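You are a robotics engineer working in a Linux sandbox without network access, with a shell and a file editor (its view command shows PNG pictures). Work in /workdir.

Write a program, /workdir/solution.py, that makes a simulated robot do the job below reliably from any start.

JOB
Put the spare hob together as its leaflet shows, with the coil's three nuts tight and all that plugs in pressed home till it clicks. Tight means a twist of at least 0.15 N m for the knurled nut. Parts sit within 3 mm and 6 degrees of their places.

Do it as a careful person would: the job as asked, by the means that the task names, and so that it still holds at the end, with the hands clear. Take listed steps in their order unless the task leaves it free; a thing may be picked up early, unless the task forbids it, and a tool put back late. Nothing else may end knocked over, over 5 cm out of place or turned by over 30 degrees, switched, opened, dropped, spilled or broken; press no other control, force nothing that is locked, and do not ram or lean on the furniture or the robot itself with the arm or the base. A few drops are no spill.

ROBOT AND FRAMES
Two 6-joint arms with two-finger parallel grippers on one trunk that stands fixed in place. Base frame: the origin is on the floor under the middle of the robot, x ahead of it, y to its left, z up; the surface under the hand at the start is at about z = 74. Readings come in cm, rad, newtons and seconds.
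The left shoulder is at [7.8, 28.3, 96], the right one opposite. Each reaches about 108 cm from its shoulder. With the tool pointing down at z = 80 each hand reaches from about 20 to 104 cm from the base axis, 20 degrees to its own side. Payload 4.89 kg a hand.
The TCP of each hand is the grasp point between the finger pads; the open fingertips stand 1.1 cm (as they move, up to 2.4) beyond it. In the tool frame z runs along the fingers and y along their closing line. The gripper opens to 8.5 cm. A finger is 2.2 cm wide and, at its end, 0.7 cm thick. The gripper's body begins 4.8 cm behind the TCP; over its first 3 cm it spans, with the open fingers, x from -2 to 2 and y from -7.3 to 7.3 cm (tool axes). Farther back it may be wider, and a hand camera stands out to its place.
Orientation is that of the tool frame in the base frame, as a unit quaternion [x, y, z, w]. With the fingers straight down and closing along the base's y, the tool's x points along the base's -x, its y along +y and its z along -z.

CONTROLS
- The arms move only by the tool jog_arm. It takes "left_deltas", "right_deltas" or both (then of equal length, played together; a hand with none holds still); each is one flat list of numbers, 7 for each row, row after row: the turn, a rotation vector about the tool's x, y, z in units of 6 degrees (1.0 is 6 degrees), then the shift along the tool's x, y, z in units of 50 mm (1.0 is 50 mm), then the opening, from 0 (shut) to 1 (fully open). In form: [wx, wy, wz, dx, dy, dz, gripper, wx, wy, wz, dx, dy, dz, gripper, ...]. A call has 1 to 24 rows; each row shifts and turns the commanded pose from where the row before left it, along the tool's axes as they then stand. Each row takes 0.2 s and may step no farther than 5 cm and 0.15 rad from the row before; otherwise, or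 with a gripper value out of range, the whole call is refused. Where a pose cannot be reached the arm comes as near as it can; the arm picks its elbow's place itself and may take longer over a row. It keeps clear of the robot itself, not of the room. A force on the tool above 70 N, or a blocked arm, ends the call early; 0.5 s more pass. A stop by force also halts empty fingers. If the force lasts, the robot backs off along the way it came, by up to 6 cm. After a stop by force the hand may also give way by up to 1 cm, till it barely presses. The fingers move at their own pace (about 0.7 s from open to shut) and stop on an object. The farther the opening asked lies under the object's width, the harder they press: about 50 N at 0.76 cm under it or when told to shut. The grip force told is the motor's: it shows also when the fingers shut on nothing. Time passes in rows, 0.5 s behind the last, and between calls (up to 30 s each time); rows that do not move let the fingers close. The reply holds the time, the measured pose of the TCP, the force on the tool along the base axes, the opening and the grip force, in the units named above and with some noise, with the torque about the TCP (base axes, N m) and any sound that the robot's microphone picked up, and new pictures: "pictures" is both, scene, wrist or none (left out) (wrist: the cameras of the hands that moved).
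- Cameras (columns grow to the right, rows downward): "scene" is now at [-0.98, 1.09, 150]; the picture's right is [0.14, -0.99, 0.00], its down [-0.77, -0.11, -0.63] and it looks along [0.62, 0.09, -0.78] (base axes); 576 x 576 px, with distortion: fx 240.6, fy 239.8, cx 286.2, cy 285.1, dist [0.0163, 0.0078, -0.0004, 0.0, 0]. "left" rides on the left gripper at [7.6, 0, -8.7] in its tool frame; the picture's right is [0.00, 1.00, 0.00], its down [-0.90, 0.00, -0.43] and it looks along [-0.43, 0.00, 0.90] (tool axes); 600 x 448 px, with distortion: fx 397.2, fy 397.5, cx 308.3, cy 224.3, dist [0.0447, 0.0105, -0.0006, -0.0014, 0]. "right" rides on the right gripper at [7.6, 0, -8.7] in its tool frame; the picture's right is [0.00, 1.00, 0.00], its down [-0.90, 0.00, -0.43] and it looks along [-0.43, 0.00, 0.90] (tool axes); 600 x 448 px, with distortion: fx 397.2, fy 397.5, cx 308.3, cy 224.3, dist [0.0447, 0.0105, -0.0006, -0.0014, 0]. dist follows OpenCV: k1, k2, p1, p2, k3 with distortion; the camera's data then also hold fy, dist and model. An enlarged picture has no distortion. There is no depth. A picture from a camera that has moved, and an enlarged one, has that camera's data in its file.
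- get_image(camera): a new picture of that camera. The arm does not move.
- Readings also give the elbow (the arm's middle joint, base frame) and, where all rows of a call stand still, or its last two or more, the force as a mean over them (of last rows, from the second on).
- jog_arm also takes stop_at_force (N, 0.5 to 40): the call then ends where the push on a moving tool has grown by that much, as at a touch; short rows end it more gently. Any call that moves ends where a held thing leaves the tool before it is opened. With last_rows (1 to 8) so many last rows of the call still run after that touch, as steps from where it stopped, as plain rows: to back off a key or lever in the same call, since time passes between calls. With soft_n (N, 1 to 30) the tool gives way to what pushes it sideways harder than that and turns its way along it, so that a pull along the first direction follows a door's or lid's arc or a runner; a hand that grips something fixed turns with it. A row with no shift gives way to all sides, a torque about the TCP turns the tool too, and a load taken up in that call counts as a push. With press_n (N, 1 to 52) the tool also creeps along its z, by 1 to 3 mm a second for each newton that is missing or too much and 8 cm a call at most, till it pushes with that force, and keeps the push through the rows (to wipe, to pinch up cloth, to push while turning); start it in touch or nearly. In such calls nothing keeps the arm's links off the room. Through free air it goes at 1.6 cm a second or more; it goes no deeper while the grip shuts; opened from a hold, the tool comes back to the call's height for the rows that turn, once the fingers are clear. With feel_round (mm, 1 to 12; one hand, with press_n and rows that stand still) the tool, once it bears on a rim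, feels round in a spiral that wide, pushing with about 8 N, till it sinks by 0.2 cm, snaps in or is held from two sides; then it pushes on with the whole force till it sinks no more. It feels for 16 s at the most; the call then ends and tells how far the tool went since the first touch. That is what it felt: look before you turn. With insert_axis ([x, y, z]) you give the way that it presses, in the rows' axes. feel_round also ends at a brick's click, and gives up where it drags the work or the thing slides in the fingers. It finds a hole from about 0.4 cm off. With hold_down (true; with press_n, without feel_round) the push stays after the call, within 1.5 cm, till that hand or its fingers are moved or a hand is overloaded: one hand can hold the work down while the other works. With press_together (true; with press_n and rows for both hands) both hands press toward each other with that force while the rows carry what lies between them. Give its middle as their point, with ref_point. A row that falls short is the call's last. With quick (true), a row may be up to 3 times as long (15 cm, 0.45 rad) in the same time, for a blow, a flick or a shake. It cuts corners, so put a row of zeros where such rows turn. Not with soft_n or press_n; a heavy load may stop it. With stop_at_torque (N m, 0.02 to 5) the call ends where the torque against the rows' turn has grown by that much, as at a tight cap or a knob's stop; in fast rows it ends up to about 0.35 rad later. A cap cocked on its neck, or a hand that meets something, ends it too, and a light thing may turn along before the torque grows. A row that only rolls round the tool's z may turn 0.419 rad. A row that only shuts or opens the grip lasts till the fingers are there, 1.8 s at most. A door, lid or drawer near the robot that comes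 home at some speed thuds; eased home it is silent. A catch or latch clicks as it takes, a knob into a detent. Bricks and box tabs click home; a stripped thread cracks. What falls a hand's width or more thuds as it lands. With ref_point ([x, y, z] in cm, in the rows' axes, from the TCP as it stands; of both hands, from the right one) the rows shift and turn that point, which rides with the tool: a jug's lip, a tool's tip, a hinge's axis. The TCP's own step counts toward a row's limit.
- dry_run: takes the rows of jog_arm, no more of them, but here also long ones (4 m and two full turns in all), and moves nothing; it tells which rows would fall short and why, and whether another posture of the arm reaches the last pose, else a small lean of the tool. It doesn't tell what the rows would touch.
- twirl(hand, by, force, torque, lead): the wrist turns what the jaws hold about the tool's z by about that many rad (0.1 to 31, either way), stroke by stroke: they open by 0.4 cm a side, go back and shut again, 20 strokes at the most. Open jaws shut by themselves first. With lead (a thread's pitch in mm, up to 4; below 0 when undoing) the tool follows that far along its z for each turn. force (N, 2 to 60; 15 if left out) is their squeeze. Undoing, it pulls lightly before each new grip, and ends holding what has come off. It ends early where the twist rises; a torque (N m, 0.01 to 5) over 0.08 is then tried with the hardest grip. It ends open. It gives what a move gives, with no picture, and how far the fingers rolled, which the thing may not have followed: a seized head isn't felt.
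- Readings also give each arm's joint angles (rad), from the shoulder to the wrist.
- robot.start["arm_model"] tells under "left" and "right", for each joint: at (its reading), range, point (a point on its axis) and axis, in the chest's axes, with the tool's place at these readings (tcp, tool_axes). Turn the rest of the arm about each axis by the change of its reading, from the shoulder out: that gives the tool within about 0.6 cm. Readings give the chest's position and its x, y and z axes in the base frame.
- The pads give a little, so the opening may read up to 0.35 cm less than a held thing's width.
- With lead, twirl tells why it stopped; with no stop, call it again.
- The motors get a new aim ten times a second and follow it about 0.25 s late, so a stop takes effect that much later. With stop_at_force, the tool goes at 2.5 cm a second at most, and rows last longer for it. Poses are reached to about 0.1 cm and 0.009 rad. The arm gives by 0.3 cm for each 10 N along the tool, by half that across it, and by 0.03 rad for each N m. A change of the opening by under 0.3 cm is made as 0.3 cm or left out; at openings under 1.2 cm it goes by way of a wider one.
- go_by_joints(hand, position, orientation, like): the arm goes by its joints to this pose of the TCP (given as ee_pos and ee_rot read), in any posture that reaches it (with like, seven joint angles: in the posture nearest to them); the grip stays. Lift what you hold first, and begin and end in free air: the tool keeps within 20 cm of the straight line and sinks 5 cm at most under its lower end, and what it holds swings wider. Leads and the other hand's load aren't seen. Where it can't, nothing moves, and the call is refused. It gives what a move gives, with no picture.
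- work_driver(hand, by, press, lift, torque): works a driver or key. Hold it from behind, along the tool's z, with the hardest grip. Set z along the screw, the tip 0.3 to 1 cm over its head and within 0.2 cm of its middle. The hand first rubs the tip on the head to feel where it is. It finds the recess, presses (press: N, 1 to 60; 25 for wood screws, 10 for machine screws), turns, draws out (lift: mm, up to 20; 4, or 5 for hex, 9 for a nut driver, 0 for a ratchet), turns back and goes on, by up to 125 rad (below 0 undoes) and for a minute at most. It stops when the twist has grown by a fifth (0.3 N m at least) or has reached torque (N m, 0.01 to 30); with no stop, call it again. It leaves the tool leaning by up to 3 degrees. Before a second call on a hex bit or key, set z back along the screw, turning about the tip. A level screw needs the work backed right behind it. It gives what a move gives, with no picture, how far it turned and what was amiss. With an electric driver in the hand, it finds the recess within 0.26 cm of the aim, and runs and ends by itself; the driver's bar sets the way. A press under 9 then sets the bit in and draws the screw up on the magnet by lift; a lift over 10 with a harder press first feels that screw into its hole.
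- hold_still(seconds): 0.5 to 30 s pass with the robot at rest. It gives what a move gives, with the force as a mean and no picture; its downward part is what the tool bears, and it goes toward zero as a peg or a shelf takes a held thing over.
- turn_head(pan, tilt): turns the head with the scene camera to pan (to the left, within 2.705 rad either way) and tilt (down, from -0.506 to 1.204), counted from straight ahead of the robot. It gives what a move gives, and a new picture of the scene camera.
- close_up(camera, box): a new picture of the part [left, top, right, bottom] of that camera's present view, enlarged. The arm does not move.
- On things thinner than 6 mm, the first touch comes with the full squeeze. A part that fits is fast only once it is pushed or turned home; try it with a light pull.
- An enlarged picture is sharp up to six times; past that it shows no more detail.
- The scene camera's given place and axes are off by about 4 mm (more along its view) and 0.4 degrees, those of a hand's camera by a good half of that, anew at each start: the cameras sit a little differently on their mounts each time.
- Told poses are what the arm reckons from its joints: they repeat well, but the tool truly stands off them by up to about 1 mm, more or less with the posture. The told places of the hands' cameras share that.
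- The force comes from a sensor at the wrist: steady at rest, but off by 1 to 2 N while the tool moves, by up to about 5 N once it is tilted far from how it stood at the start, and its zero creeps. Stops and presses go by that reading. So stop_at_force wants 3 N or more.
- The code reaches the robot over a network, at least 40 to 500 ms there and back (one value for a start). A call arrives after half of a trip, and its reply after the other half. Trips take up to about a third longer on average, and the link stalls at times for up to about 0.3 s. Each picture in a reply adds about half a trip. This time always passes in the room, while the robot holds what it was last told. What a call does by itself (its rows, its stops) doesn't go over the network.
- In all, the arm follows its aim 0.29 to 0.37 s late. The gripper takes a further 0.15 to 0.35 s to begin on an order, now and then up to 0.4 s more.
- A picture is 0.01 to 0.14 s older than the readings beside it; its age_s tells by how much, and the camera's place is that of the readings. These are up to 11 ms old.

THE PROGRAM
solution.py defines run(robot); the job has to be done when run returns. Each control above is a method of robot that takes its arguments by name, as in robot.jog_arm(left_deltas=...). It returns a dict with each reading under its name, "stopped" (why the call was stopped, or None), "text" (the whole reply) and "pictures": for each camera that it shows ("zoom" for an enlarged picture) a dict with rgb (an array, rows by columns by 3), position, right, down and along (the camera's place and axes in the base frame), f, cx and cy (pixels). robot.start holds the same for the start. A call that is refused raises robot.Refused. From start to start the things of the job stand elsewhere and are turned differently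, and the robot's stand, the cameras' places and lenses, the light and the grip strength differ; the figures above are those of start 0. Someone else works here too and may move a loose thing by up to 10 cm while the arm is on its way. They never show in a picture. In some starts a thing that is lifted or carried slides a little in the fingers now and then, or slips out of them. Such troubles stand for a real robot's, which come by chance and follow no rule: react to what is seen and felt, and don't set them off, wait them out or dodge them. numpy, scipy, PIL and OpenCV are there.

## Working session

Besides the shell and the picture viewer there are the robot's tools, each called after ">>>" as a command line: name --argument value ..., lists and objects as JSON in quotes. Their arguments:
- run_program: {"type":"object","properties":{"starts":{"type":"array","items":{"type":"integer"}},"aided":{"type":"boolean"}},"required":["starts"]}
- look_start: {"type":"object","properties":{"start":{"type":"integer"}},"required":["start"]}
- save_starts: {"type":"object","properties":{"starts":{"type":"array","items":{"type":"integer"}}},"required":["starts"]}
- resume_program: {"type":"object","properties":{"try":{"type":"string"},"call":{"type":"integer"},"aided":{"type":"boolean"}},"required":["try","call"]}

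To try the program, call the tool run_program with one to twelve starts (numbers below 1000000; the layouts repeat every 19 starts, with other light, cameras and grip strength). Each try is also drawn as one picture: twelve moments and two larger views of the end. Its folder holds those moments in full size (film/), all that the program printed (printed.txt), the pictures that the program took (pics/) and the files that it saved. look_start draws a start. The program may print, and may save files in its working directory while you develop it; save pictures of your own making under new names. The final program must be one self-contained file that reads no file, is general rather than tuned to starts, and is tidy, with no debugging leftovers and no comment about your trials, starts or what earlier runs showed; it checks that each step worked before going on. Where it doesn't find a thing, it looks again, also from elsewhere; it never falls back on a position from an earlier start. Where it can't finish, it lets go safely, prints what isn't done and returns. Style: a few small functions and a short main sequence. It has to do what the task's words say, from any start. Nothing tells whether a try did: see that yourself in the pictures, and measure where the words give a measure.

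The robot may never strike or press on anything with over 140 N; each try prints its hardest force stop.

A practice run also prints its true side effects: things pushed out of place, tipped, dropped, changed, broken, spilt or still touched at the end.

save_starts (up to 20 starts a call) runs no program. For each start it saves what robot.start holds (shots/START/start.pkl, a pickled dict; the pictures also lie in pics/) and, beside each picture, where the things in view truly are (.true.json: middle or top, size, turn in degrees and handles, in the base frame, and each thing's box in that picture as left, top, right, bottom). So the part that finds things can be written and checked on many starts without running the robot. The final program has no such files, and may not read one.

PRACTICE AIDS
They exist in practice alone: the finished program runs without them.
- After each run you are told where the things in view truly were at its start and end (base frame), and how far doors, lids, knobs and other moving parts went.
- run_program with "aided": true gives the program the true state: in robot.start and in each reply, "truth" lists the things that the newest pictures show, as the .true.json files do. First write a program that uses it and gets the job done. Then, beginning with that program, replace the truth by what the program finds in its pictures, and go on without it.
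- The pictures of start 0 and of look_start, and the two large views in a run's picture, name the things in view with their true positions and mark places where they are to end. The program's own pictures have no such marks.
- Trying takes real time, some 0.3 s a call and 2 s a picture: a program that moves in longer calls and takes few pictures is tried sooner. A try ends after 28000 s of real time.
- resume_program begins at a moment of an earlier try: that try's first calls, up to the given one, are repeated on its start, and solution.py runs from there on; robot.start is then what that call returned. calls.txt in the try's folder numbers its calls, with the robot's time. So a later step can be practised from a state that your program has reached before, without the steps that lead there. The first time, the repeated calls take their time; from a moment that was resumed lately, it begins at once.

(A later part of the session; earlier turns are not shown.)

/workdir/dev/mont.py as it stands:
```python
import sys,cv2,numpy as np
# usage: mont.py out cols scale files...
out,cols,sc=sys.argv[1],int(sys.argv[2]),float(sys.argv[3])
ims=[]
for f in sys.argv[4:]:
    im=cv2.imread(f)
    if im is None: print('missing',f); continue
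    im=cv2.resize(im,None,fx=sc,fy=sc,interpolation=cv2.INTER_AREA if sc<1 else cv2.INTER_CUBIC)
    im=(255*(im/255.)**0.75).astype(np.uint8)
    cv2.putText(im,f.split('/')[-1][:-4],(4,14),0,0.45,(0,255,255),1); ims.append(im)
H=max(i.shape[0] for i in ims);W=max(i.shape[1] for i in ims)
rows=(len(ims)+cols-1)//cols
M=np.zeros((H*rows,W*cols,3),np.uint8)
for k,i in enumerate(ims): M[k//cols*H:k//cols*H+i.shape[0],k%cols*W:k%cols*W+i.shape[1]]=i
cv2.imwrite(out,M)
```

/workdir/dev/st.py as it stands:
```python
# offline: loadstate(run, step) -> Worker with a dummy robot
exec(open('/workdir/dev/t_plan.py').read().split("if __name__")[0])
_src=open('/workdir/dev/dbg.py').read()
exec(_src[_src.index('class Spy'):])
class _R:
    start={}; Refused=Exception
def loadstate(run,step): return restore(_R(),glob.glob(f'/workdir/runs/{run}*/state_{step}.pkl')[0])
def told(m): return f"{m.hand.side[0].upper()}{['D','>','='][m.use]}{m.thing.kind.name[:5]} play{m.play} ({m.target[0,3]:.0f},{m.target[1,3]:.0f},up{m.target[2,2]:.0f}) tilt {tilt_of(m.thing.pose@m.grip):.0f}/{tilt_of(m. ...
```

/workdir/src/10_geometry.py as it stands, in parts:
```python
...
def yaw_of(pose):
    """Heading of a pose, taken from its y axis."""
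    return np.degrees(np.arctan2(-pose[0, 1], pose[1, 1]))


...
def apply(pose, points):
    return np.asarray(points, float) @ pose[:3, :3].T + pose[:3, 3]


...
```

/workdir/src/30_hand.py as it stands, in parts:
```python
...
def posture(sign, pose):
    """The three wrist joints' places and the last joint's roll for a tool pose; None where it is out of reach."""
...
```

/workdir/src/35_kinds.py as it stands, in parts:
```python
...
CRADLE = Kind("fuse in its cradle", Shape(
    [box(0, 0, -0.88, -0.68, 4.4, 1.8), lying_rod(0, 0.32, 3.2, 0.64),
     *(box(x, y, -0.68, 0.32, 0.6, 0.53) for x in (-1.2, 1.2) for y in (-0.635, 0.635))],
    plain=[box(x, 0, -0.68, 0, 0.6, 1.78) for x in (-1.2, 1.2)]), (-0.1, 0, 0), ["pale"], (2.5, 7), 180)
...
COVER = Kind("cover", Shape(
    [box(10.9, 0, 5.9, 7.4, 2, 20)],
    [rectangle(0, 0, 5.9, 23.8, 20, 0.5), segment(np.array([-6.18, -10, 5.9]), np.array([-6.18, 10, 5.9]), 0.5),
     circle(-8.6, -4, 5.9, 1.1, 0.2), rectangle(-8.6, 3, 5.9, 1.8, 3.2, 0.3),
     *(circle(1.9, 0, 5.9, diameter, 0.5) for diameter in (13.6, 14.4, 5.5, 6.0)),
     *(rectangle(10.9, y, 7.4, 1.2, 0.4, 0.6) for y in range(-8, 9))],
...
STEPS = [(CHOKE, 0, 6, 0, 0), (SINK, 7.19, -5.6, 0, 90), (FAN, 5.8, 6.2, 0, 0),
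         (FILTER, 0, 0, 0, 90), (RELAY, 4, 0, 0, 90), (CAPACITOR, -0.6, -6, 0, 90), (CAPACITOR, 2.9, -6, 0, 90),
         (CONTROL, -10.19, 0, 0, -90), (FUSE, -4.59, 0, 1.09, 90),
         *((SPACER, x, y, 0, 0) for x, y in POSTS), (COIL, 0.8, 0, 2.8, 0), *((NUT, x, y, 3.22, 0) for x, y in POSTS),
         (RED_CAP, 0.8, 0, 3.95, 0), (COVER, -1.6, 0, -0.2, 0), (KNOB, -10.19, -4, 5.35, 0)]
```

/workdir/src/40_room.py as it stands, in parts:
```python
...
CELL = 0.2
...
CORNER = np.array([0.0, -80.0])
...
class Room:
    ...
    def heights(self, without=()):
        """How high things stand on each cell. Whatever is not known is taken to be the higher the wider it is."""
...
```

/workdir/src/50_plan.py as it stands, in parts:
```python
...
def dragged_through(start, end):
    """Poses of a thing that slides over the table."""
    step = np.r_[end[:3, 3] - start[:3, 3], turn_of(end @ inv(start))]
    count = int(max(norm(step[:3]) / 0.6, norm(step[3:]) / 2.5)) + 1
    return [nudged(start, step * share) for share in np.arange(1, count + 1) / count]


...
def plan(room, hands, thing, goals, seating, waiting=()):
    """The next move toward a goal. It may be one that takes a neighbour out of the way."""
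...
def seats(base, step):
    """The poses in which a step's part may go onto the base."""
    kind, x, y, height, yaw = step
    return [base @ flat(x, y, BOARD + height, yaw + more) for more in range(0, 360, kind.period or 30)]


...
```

```bash
cd /workdir && grep -a -E "^(MOVE|sight|TROUBLE|HUNTED|room)" runs/030_start47/log.txt | grep -a -E "cover|room|base" | cut -c1-600 | head; sed -n '430,442p' runs/030_start47/calls.txt | cut -c1-260; cat > tmp/why47.py <<'EOF'
exec(open('/workdir/dev/st.py').read())
w=loadstate('030_start47',8); r=w.room
h=r.heights(); im=np.clip((h-74)*28,0,255).astype(np.uint8); im=cv2.cvtColor(im,cv2.COLOR_GRAY2BGR)
cov=next(t for t in r.things if t.kind is COVER)
m=plan(r,w.hands,next(t for t in r.things if t.kind is CRADLE),seats(w.base.pose,STEPS[8]),True); print(told(m),yaw_of(m.thing.pose),yaw_of(m.target),r.wall)
ps=dragged_through(m.thing.pose,m.target); print(len(ps))
for k,p in enumerate(ps):
    if k in(0,12,len(ps)-1):
        c=apply(p,np.array([[11.9,10,0],[-11.9,10,0],[-11.9,-10,0],[11.9,-10,0]])); cv2.polylines(im,[np.int32((c[:,1::-1]-CORNER[::-1])/CELL)],True,(0,0,255) if k==12 else (0,255,0))
        print(k,(p@m.grip)[:3,3],(p@m.grip)[:3,2],posture(1,p@m.grip))
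cv2.imwrite('/workdir/tmp/a.png',cv2.resize(im[250:600,380:740][::-1,::-1],None,fx=1.6,fy=1.6))
EOF
python3 tmp/why47.py; ls runs/030_start49/s05[34]*jpg; python3 dev/mont.py tmp/b.png 3 0.7 tmp/a.png runs/030_start49/s05[34]*jpg
```

```text
room [('nut', 71.0, -26.0, 0.85), ('red cap', 65.0, -8.0, 0.82), ('capacitor', 84.0, -23.0, 0.8), ('capacitor', 81.0, -29.0, 0.83), ('heat sink', 55.0, -30.0, 0.78), ('spacer', 75.0, -24.0, 0.89), ('spacer', 67.0, -17.0, 0.9), ('spacer', 64.0, -23.0, 0.94), ('nut', 75.0, -19.0, 0.83), ('fan', 97.0, -28.0, 0.87), ('base', 82.0, 13.0, 0.85), ('coil', 93.0, -9.0, 0.81), ('relay', 100.0, 5.0, 0.83), ('knob', 78.0, -10.0, 0.77), ('nut', 58.0, 14.0, 0.84), ('filter', 55.0, -5.0, 0.89), ('choke', 68.0, 31.0, 0.88), ('control board', 57.0, 35.0, 0.86), ('fuse in its cradle', 71.0, 48.0, 0.79), ('cover
MOVE left base 0 0.60 [81.86 13.34 76.92] [80.97 13.34]
sight base 0.93 [ 0.12 -0.02] 0.18
MOVE left cover 0 0.60 [88.08 42.75 80.65] [90. 36.]
sight cover 0.76 [ 0.02 -0.02] 0.14
MOVE left cover 0 0.60 [89.88 36.49 80.65] [84. 38.]
sight cover 0.39 [ 0.4  -0.74] 4.86
TROUBLE the cover is not where it was [98.23 27.51 87.55]
MOVE left cover 0 0.60 [92.29 35.46 80.65] [92. 42.]
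sight cover 0.84 [-0.01 -0.04] 0.13
430 685.2 s jog_arm
431 685.4 s close_up
432 687.1 s jog_arm
433 688.1 s jog_arm
434 690.0 s jog_arm
435 691.9 s jog_arm
436 693.8 s jog_arm
437 694.8 s jog_arm
438 700.6 s jog_arm
439 701.7 s jog_arm
440 703.5 s jog_arm
441 705.0 s jog_arm
442 708.1 s jog_arm
runs/030_start49/s053_gripped.jpg
runs/030_start49/s054_held.jpgTraceback (most recent call last):
  File "/workdir/tmp/why47.py", line 2, in <module>
    w=loadstate('030_start47',8); r=w.room
  File "<string>", line 7, in loadstate
  File "<string>", line 23, in restore
  File "/workdir/src/60_work.py", line 27, in __init__
    self.hands = [Hand(robot, "left", 1), Hand(robot, "right", -1)]
                  ~~~~^^^^^^^^^^^^^^^^^^
  File "/workdir/src/30_hand.py", line 79, in __init__
    self.mount = inv(self.pose) @ camera
                     ^^^^^^^^^
  File "/workdir/src/30_hand.py", line 91, in pose
    pose = shift(*self.reading("ee_pos"))
                  ~~~~~~~~~~~~^^^^^^^^^^
  File "/workdir/src/30_hand.py", line 83, in reading
    return self.reply[f"{self.side}_{name}"]
           ~~~~~~~~~~^^^^^^^^^^^^^^^^^^^^^^^
KeyError: 'left_ee_pos'
```

View /workdir/tmp/b.png

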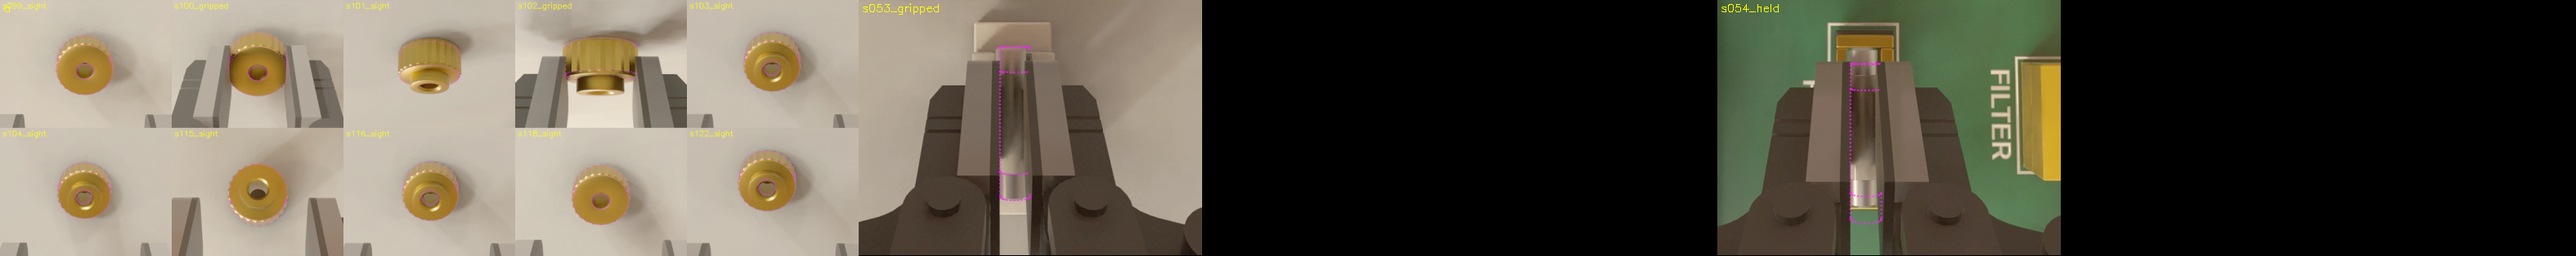

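```bash
cd /workdir; wc -l src/*.py dev/*.py; cat src/10_geometry.py src/20_vision.py
```

```text
   207 src/10_geometry.py
   169 src/20_vision.py
   174 src/30_hand.py
   202 src/35_kinds.py
   308 src/40_room.py
   168 src/50_plan.py
   533 src/60_work.py
    13 src/70_main.py
    49 dev/base0.py
     7 dev/build.py
    14 dev/cam0.py
    51 dev/dbg.py
    50 dev/e1.py
    14 dev/e2.py
     5 dev/ed.py
    24 dev/hunts.py
    16 dev/kin0.py
    42 dev/meas.py
    15 dev/mont.py
    50 dev/off.py
     8 dev/st.py
    14 dev/stat.py
    29 dev/sweep.py
    11 dev/t_map.py
    45 dev/t_plan.py
    22 dev/t_room.py
    10 dev/t_show.py
    17 dev/t_tint.py
    25 dev/t_travel.py
  2292 total
import collections
import contextlib
import copy
import functools
import itertools
import re

import cv2
import numpy as np
from scipy.optimize import least_squares
from scipy.spatial import cKDTree
from scipy.spatial.transform import Rotation

# Lengths are in cm and angles in degrees. A pose is a 4 x 4 matrix.
X, Y, Z = np.eye(3)
CUBE = np.array([[i, j, k] for i in (-1, 1) for j in (-1, 1) for k in (-1, 1)])


class Trouble(Exception):
    """A step did not work."""


class Stuck(Exception):
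    """The job cannot be carried on."""


class Slip(Trouble):
    """A held thing has left the fingers."""


# ---------------------------------------------------------------- poses

def shift(x=0.0, y=0.0, z=0.0):
    pose = np.eye(4)
    pose[:3, 3] = x, y, z
    return pose


def turn(vector):
    pose = np.eye(4)
    pose[:3, :3] = Rotation.from_rotvec(np.radians(vector)).as_matrix()
    return pose


def turn_of(pose):
    return np.degrees(Rotation.from_matrix(pose[:3, :3]).as_rotvec())


def flat(x, y, z, yaw=0.0):
    return shift(x, y, z) @ turn(Z * yaw)


def tilt_of(pose):
    """How far a pose's z axis is from the vertical, up or down."""
    return np.degrees(np.arccos(min(abs(pose[2, 2]), 1)))


def yaw_of(pose):
    """Heading of a pose, taken from its y axis."""
    return np.degrees(np.arctan2(-pose[0, 1], pose[1, 1]))


def nudged(pose, step):
    """The pose shifted by step[:3] and turned about its origin by step[3:], in outer axes."""
    return shift(*(pose[:3, 3] + step[:3])) @ turn(step[3:]) @ shift(*-pose[:3, 3]) @ pose


def alike(one, other):
    return norm(one[:3, 3] - other[:3, 3]) < 0.6 and abs(one[:3, :3] - other[:3, :3]).max() < 0.1


def apply(pose, points):
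    return np.asarray(points, float) @ pose[:3, :3].T + pose[:3, 3]


def wrapped(angle, period=360.0):
    return (angle + period / 2) % period - period / 2


inv = np.linalg.inv
norm = np.linalg.norm


# ---------------------------------------------------------------- shapes

def box(x, y, bottom, top, length, width):
    """A solid: the axis it is round about (none), its middle and its half sizes."""
    return None, np.array([x, y, (bottom + top) / 2]), np.array([length, width, top - bottom]) / 2


def rod(x, y, bottom, top, diameter):
    return 2, np.array([x, y, (bottom + top) / 2]), np.array([diameter, diameter, top - bottom]) / 2


def lying_rod(x, z, length, diameter):
    return 0, np.array([x, 0, z]), np.array([length, diameter, diameter]) / 2


def ends_of(solid, pitch):
    """Points and tangents round both end faces of a solid."""
    axis, middle, half = solid
    roll = 0 if axis is None else axis + 1
    a, b, c = np.roll(half, -roll)
    rims = np.vstack([rectangle(0, 0, z, 2 * a, 2 * b, pitch) if axis is None else circle(0, 0, z, 2 * a, pitch)
                      for z in (-c, c)])
    return np.c_[np.roll(rims[:, :3], roll, 1) + middle, np.roll(rims[:, 3:], roll, 1)]


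def segment(a, b, pitch):
    """Points and tangents along a straight edge, without its ends."""
    count = max(2, round(norm(b - a) / pitch))
    points = a + (b - a) * ((np.arange(count) + 0.5) / count)[:, None]
    return np.c_[points, np.tile((b - a) / norm(b - a), (count, 1))]


def circle(x, y, z, diameter, pitch=0.1):
    angle = np.linspace(0, 2 * np.pi, max(12, round(np.pi * diameter / pitch)), endpoint=False)
    c, s = np.cos(angle), np.sin(angle)
    return np.c_[x + c * diameter / 2, y + s * diameter / 2, z + 0 * c, -s, c, 0 * c]


def rectangle(x, y, z, length, width, pitch=0.2):
    corners = np.array([[1, 1, 0], [-1, 1, 0], [-1, -1, 0], [1, -1, 0]]) * [length / 2, width / 2, 0] + [x, y, z]
    return np.vstack([segment(corners[i - 1], corners[i], pitch) for i in range(4)])


def skin(solids, pitch):
    """Points all over the surfaces of some solids."""
    points = []
    for axis, middle, half in solids:
        grid = np.stack(np.meshgrid(*(np.linspace(-1, 1, int(2 * size / pitch) + 2) for size in half)), -1)
        grid = grid[abs(grid).max(3) == 1]
        if axis is not None:
            across = grid * (1 - np.eye(3)[axis])
            grid += across * (abs(across).max(1) / (norm(across, axis=1) + 1e-9) - 1)[:, None]
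        points.append(middle + grid * half)
    return np.vstack(points)


def blocked(points, eye, solids):
    """Which points have a solid between them and the eye."""
    way = eye - points + 1e-9
    hit = np.zeros(len(points), bool)
    for axis, middle, half in solids:
        start, half = points - middle, half - 0.015
        one, other = (-half - start) / way, (half - start) / way
        near, far = np.minimum(one, other).max(1), np.maximum(one, other).min(1)
        if axis is not None:
            cross = 1 - np.eye(3)[axis]
            a, b, c = way ** 2 @ cross, (way * start) @ cross, start ** 2 @ cross - half[axis - 1] ** 2
            root = np.sqrt(np.maximum(b * b - a * c, 0))
            near, far = np.maximum(near, (-b - root) / a), np.minimum(far, (-b + root) / a)
        hit |= (near < far) & (far > 0)
    return hit


class Shape:
    """Boxes and rods, with further edges (marks) and thin bright lines drawn on them.

    The plain solids hide what is behind them, but their own edges are not looked for.
    """

    def __init__(self, solids=(), marks=(), lines=(), plain=(), pitch=0.12):
        self.solids, self.pitch = list(solids) + list(plain), pitch
        self.rods = [solid for solid in solids if solid[0] is not None]
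        self.lines = np.vstack([np.zeros((0, 6)), *lines])
        uprights = [segment(middle + half * [i, j, -1], middle + half * [i, j, 1], pitch)
                    for axis, middle, half in solids if axis is None for i in (-1, 1) for j in (-1, 1)]
        self.edges = np.vstack([*marks, *(ends_of(solid, pitch) for solid in solids), *uprights])
        self.hulls = [apply(shift(*middle), half * CUBE) if axis is None else ends_of((axis, middle, half), 1.0)[:, :3]
                      for axis, middle, half in self.solids]
        self.middle = (self.edges[:, :3].min(0) + self.edges[:, :3].max(0)) / 2
        self.radius = norm(self.edges[:, :3] - self.middle, axis=1).max()

    def skin(self):
        return skin(self.solids, 0.6 + self.radius / 40)

    def outline(self, eye):
        """Points, tangents and is-a-line flags of the edges that an eye (in the shape's axes) sees."""
        edges = [self.lines, self.edges]
        for axis, middle, half in self.rods:
            along, radius = np.eye(3)[axis], half[axis - 1]
            away = (eye - middle) * (1 - along)
            share = radius / max(norm(away), 1e-6)
            for side in (-1, 1) if share < 0.8 else ():
                rim = middle + share * (share * away + side * np.sqrt(1 - share ** 2) * np.cross(along, away))
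                edges.append(segment(rim - half * along, rim + half * along, self.pitch))
        edges = np.vstack(edges)
        seen = ~blocked(edges[:, :3], eye, self.solids)
        return edges[seen, :3], edges[seen, 3:], (np.arange(len(edges)) < len(self.lines))[seen]


class Group:
    """Shapes in fixed poses that hide one another. It serves as one shape, of the size of the first."""

    def __init__(self, members):
        self.members = members
        self.middle, self.radius = members[0][1].middle, members[0][1].radius

    def outline(self, eye):
        parts = [(pose, *shape.outline(apply(inv(pose), eye))) for pose, shape in self.members]
        edges = np.vstack([np.c_[apply(pose, points), tangents @ pose[:3, :3].T, is_line]
                           for pose, points, tangents, is_line in parts])
        for pose, shape in self.members:
            edges = edges[~blocked(apply(inv(pose), edges[:, :3]), apply(inv(pose), eye), shape.solids)]
        return edges[:, :3], edges[:, 3:6], edges[:, 6] > 0


# ---------------------------------------------------------------- fitting shapes to pictures

class View:
    """An undistorted picture, its camera's pose and the solids that stand in its way."""

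    def __init__(self, picture, pose, screens=()):
        self.pose = pose
        self.f, self.centre = picture["f"], np.array([picture["cx"], picture["cy"]])
        self.rgb = picture["rgb"].astype(np.float32)
        self.size = np.array(self.rgb.shape[1::-1])
        self.screens = list(screens)
        self.blurs = {}

    @property
    def eye(self):
        return self.pose[:3, 3]

    def within(self, frame):
        """The same view in the axes of another frame."""
        other = copy.copy(self)
        other.pose = inv(frame) @ self.pose
        other.screens = [(inv(frame) @ pose, solids) for pose, solids in self.screens]
        return other

    def project(self, points):
        local = apply(inv(self.pose), points)
        return self.centre + self.f * local[..., :2] / np.maximum(local[..., 2:], 1e-3)

    def ground(self, pixels, z):
        """Where the rays through these pixels meet the level z."""
        flat_rays = (np.asarray(pixels, float) - self.centre) / self.f
        rays = np.concatenate([flat_rays, np.ones_like(flat_rays[..., :1])], -1) @ self.pose[:3, :3].T
        return self.eye + rays * (z - self.eye[2]) / rays[..., 2:]

    def scale(self, point):
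        """Pixels per cm at a point."""
        return self.f / max(apply(inv(self.pose), point)[2], 1.0)

    def shows(self, points, margin=3):
        pixels = self.project(points)
        seen = ((pixels > margin) & (pixels < self.size - 1 - margin)).all(1)
        for pose, solids in self.screens:
            seen &= ~blocked(apply(inv(pose), points), apply(inv(pose), self.eye), solids)
        return seen

    def tones(self, blur):
        """The picture on a scale that weighs dark and light edges alike."""
        blur = round(2 ** (round(2 * np.log2(blur)) / 2), 2)
        if blur not in self.blurs:
            self.blurs[blur] = cv2.GaussianBlur(np.log(self.rgb + 0.25 * np.median(self.rgb) + 5), (0, 0), blur)
        return self.blurs[blur]

    def outline(self, shape, pose):
        """The visible edge points of a shape, with their pixels, normals there and line flags."""
        points, tangents, is_line = shape.outline(apply(inv(pose), self.eye))
        seen = self.shows(apply(pose, points))
        points, tangents, is_line = points[seen], tangents[seen], is_line[seen]
        pixels = self.project(apply(pose, points))
        along = self.project(apply(pose, points + 0.01 * tangents)) - pixels
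        return points, pixels, along[:, ::-1] * [-1, 1] / (norm(along, axis=1)[:, None] + 1e-9), is_line


def sample(image, pixels):
    pixels = pixels.astype(np.float32)
    return cv2.remap(image, pixels[..., 0], pixels[..., 1], cv2.INTER_LINEAR, borderMode=cv2.BORDER_REPLICATE)


def match(view, shape, pose, reach):
    """For each visible edge point: the nearby edge in the picture, its normal and its strength (0 to 1)."""
    points, pixels, normals, is_line = view.outline(shape, pose)
    if len(points) == 0:
        return points, pixels, normals, np.zeros(0)
    scale = view.scale(apply(pose, points.mean(0)))
    step = max(reach * scale / 8, 0.5)
    offsets = np.arange(-10, 11) * step
    blur = max(0.7 * step, 0.8, 0.012 * scale)
    spots = pixels[:, None] + normals[:, None] * offsets[:, None]
    along = (normals[:, ::-1] * [-1, 1])[:, None] * 1.5 * blur
    tones = sum(sample(view.tones(blur), spots + side * along) for side in (-1, 0, 1)) / 3
    response = norm(tones[:, 2:] - tones[:, :-2], axis=2) * blur / step
    if is_line.any():
        wide = max(blur, 0.035 * scale)
        across = normals[is_line, None] * 2 * wide
        mid, left, right = (sample(view.tones(wide), spots[is_line, 1:-1] + side * across).sum(2) for side in (0, -1, 1))
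        response[is_line] = np.maximum(2 * mid - left - right - 0.5 * abs(left - right), 0) / 3
    peaks = (response[:, 1:-1] >= response[:, :-2]) & (response[:, 1:-1] > response[:, 2:])
    worth = peaks * np.sqrt(response[:, 1:-1]) * np.exp(-0.5 * (np.arange(-8, 9) / 6) ** 2)
    best, rows = worth.argmax(1) + 1, np.arange(len(points))
    before, top, after = (response[rows, best + k] for k in (-1, 0, 1))
    fine = np.clip(0.5 * (before - after) / np.minimum(before - 2 * top + after, -1e-9), -0.5, 0.5)
    strength = np.clip((top - 0.02) / 0.1, 0, 1) * (worth.max(1) > 0)
    return points, pixels + normals * ((best - 9 + fine) * step)[:, None], normals, strength


def misfit(view, pose, found):
    """How far (cm) each matched edge lies from where the pose puts it."""
    points, pixels, normals, _ = found
    placed = apply(pose, points)
    return ((view.project(placed) - pixels) * normals).sum(1) / view.scale(placed.mean(0))


def score_of(found):
    return found[1]


ON_TABLE = np.array([3, 3, 0, 0, 0, 30.0])
ANY_WAY = np.array([1, 1, 1, 15, 15, 15.0])


def fit(views, shape, pose, slack=ON_TABLE, reaches=(0.4, 0.3, 0.2, 0.12, 0.07, 0.05)):
    """Refine a pose on the edges in some views. Slack says how far each of its six values may be off.

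    Returns the pose and the share of the shape's edges that was found in place.
    """
    free, moved = np.flatnonzero(slack), np.zeros(6)
    for reach in reaches:
        matches = [(view, match(view, shape, nudged(pose, moved), reach)) for view in views]
        matches = [(view, found) for view, found in matches if len(found[0]) > 8]
        if not matches:
            return pose, 0.0
        strength = np.concatenate([found[3] for _, found in matches])

        def errors(step):
            return np.concatenate([misfit(view, nudged(pose, step), found) for view, found in matches])

        for _ in range(3):
            error = errors(moved)
            slopes = np.array([errors(moved + 0.01 * np.eye(6)[k]) - error for k in free]).T / 0.01
            weighted = slopes.T * strength / (1 + (3 * error / reach) ** 2) ** 2 / 0.06 ** 2
            prior = 1 / slack[free] ** 2
            moved[free] -= np.linalg.solve(weighted @ slopes + np.diag(prior), weighted @ error + prior * moved[free])
    near = max(0.04, 1.0 / min(view.scale(pose[:3, 3]) for view, _ in matches))
    return nudged(pose, moved), float(np.mean(strength * np.exp(-0.5 * (errors(moved) / near) ** 2)))


def edge_maps(view, grids, step):
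    """For eight directions, how clearly a picture shows an edge at each point of some level grids."""
    tones = view.tones(max(0.8, 0.7 * step * view.scale(grids.mean((0, 1, 2)))))
    slopes = np.stack(np.gradient([sample(tones, view.project(grid)) for grid in grids], axis=(1, 2)), -1)
    across = np.array([norm(slopes @ np.float32([np.cos(a), np.sin(a)]), axis=3) for a in np.arange(8) * np.pi / 8])
    return np.clip((across - np.roll(across, 4, 0)) / 0.08, 0, 1) ** 0.7


def search(views, shape, poses, radius, step=0.12, lifts=(0,)):
    """Slide each pose by up to radius in x and y, and by the lifts, to where its edges lie best on the pictures'.

    Returns these poses with their scores, the best first.
    """
    centre, span = apply(poses[0], shape.middle), int(radius / step)
    margin, wide = int(1.3 * shape.radius / step) + 8, 2 * span + 1
    axis = np.arange(-span - margin, span + margin + 1) * step
    grids = np.stack(np.broadcast_arrays(axis[:, None], axis, np.reshape(lifts, (-1, 1, 1))), -1) + centre
    maps, found = [edge_maps(view, grids, step) for view in views], []
    for pose in poses:
        votes, count = np.zeros((len(lifts), wide, wide), np.float32), 0
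        for view, evidence in zip(views, maps):
            _, pixels, normals, _ = view.outline(shape, pose)
            pixels, normals = (part[::len(part) * len(views) // 200 + 1] for part in (pixels, normals))
            spots = view.ground(pixels, centre[2])
            along = view.ground(pixels + normals[:, ::-1] * [1, -1], centre[2]) - spots
            facing = np.round(np.arctan2(along[:, 0], -along[:, 1]) * 8 / np.pi).astype(int) % 8
            for k, (i, j) in zip(facing, np.clip(np.round((spots - centre)[:, :2] / step).astype(int) + margin, 0, 2 * margin)):
                votes += evidence[k, :, i:i + wide, j:j + wide]
            count += len(spots)
        level, i, j = np.unravel_index(votes.argmax(), votes.shape)
        found.append((shift((i - span) * step, (j - span) * step, lifts[level]) @ pose, votes.max() / count if count > 8 else 0))
    return sorted(found, key=score_of, reverse=True)
```

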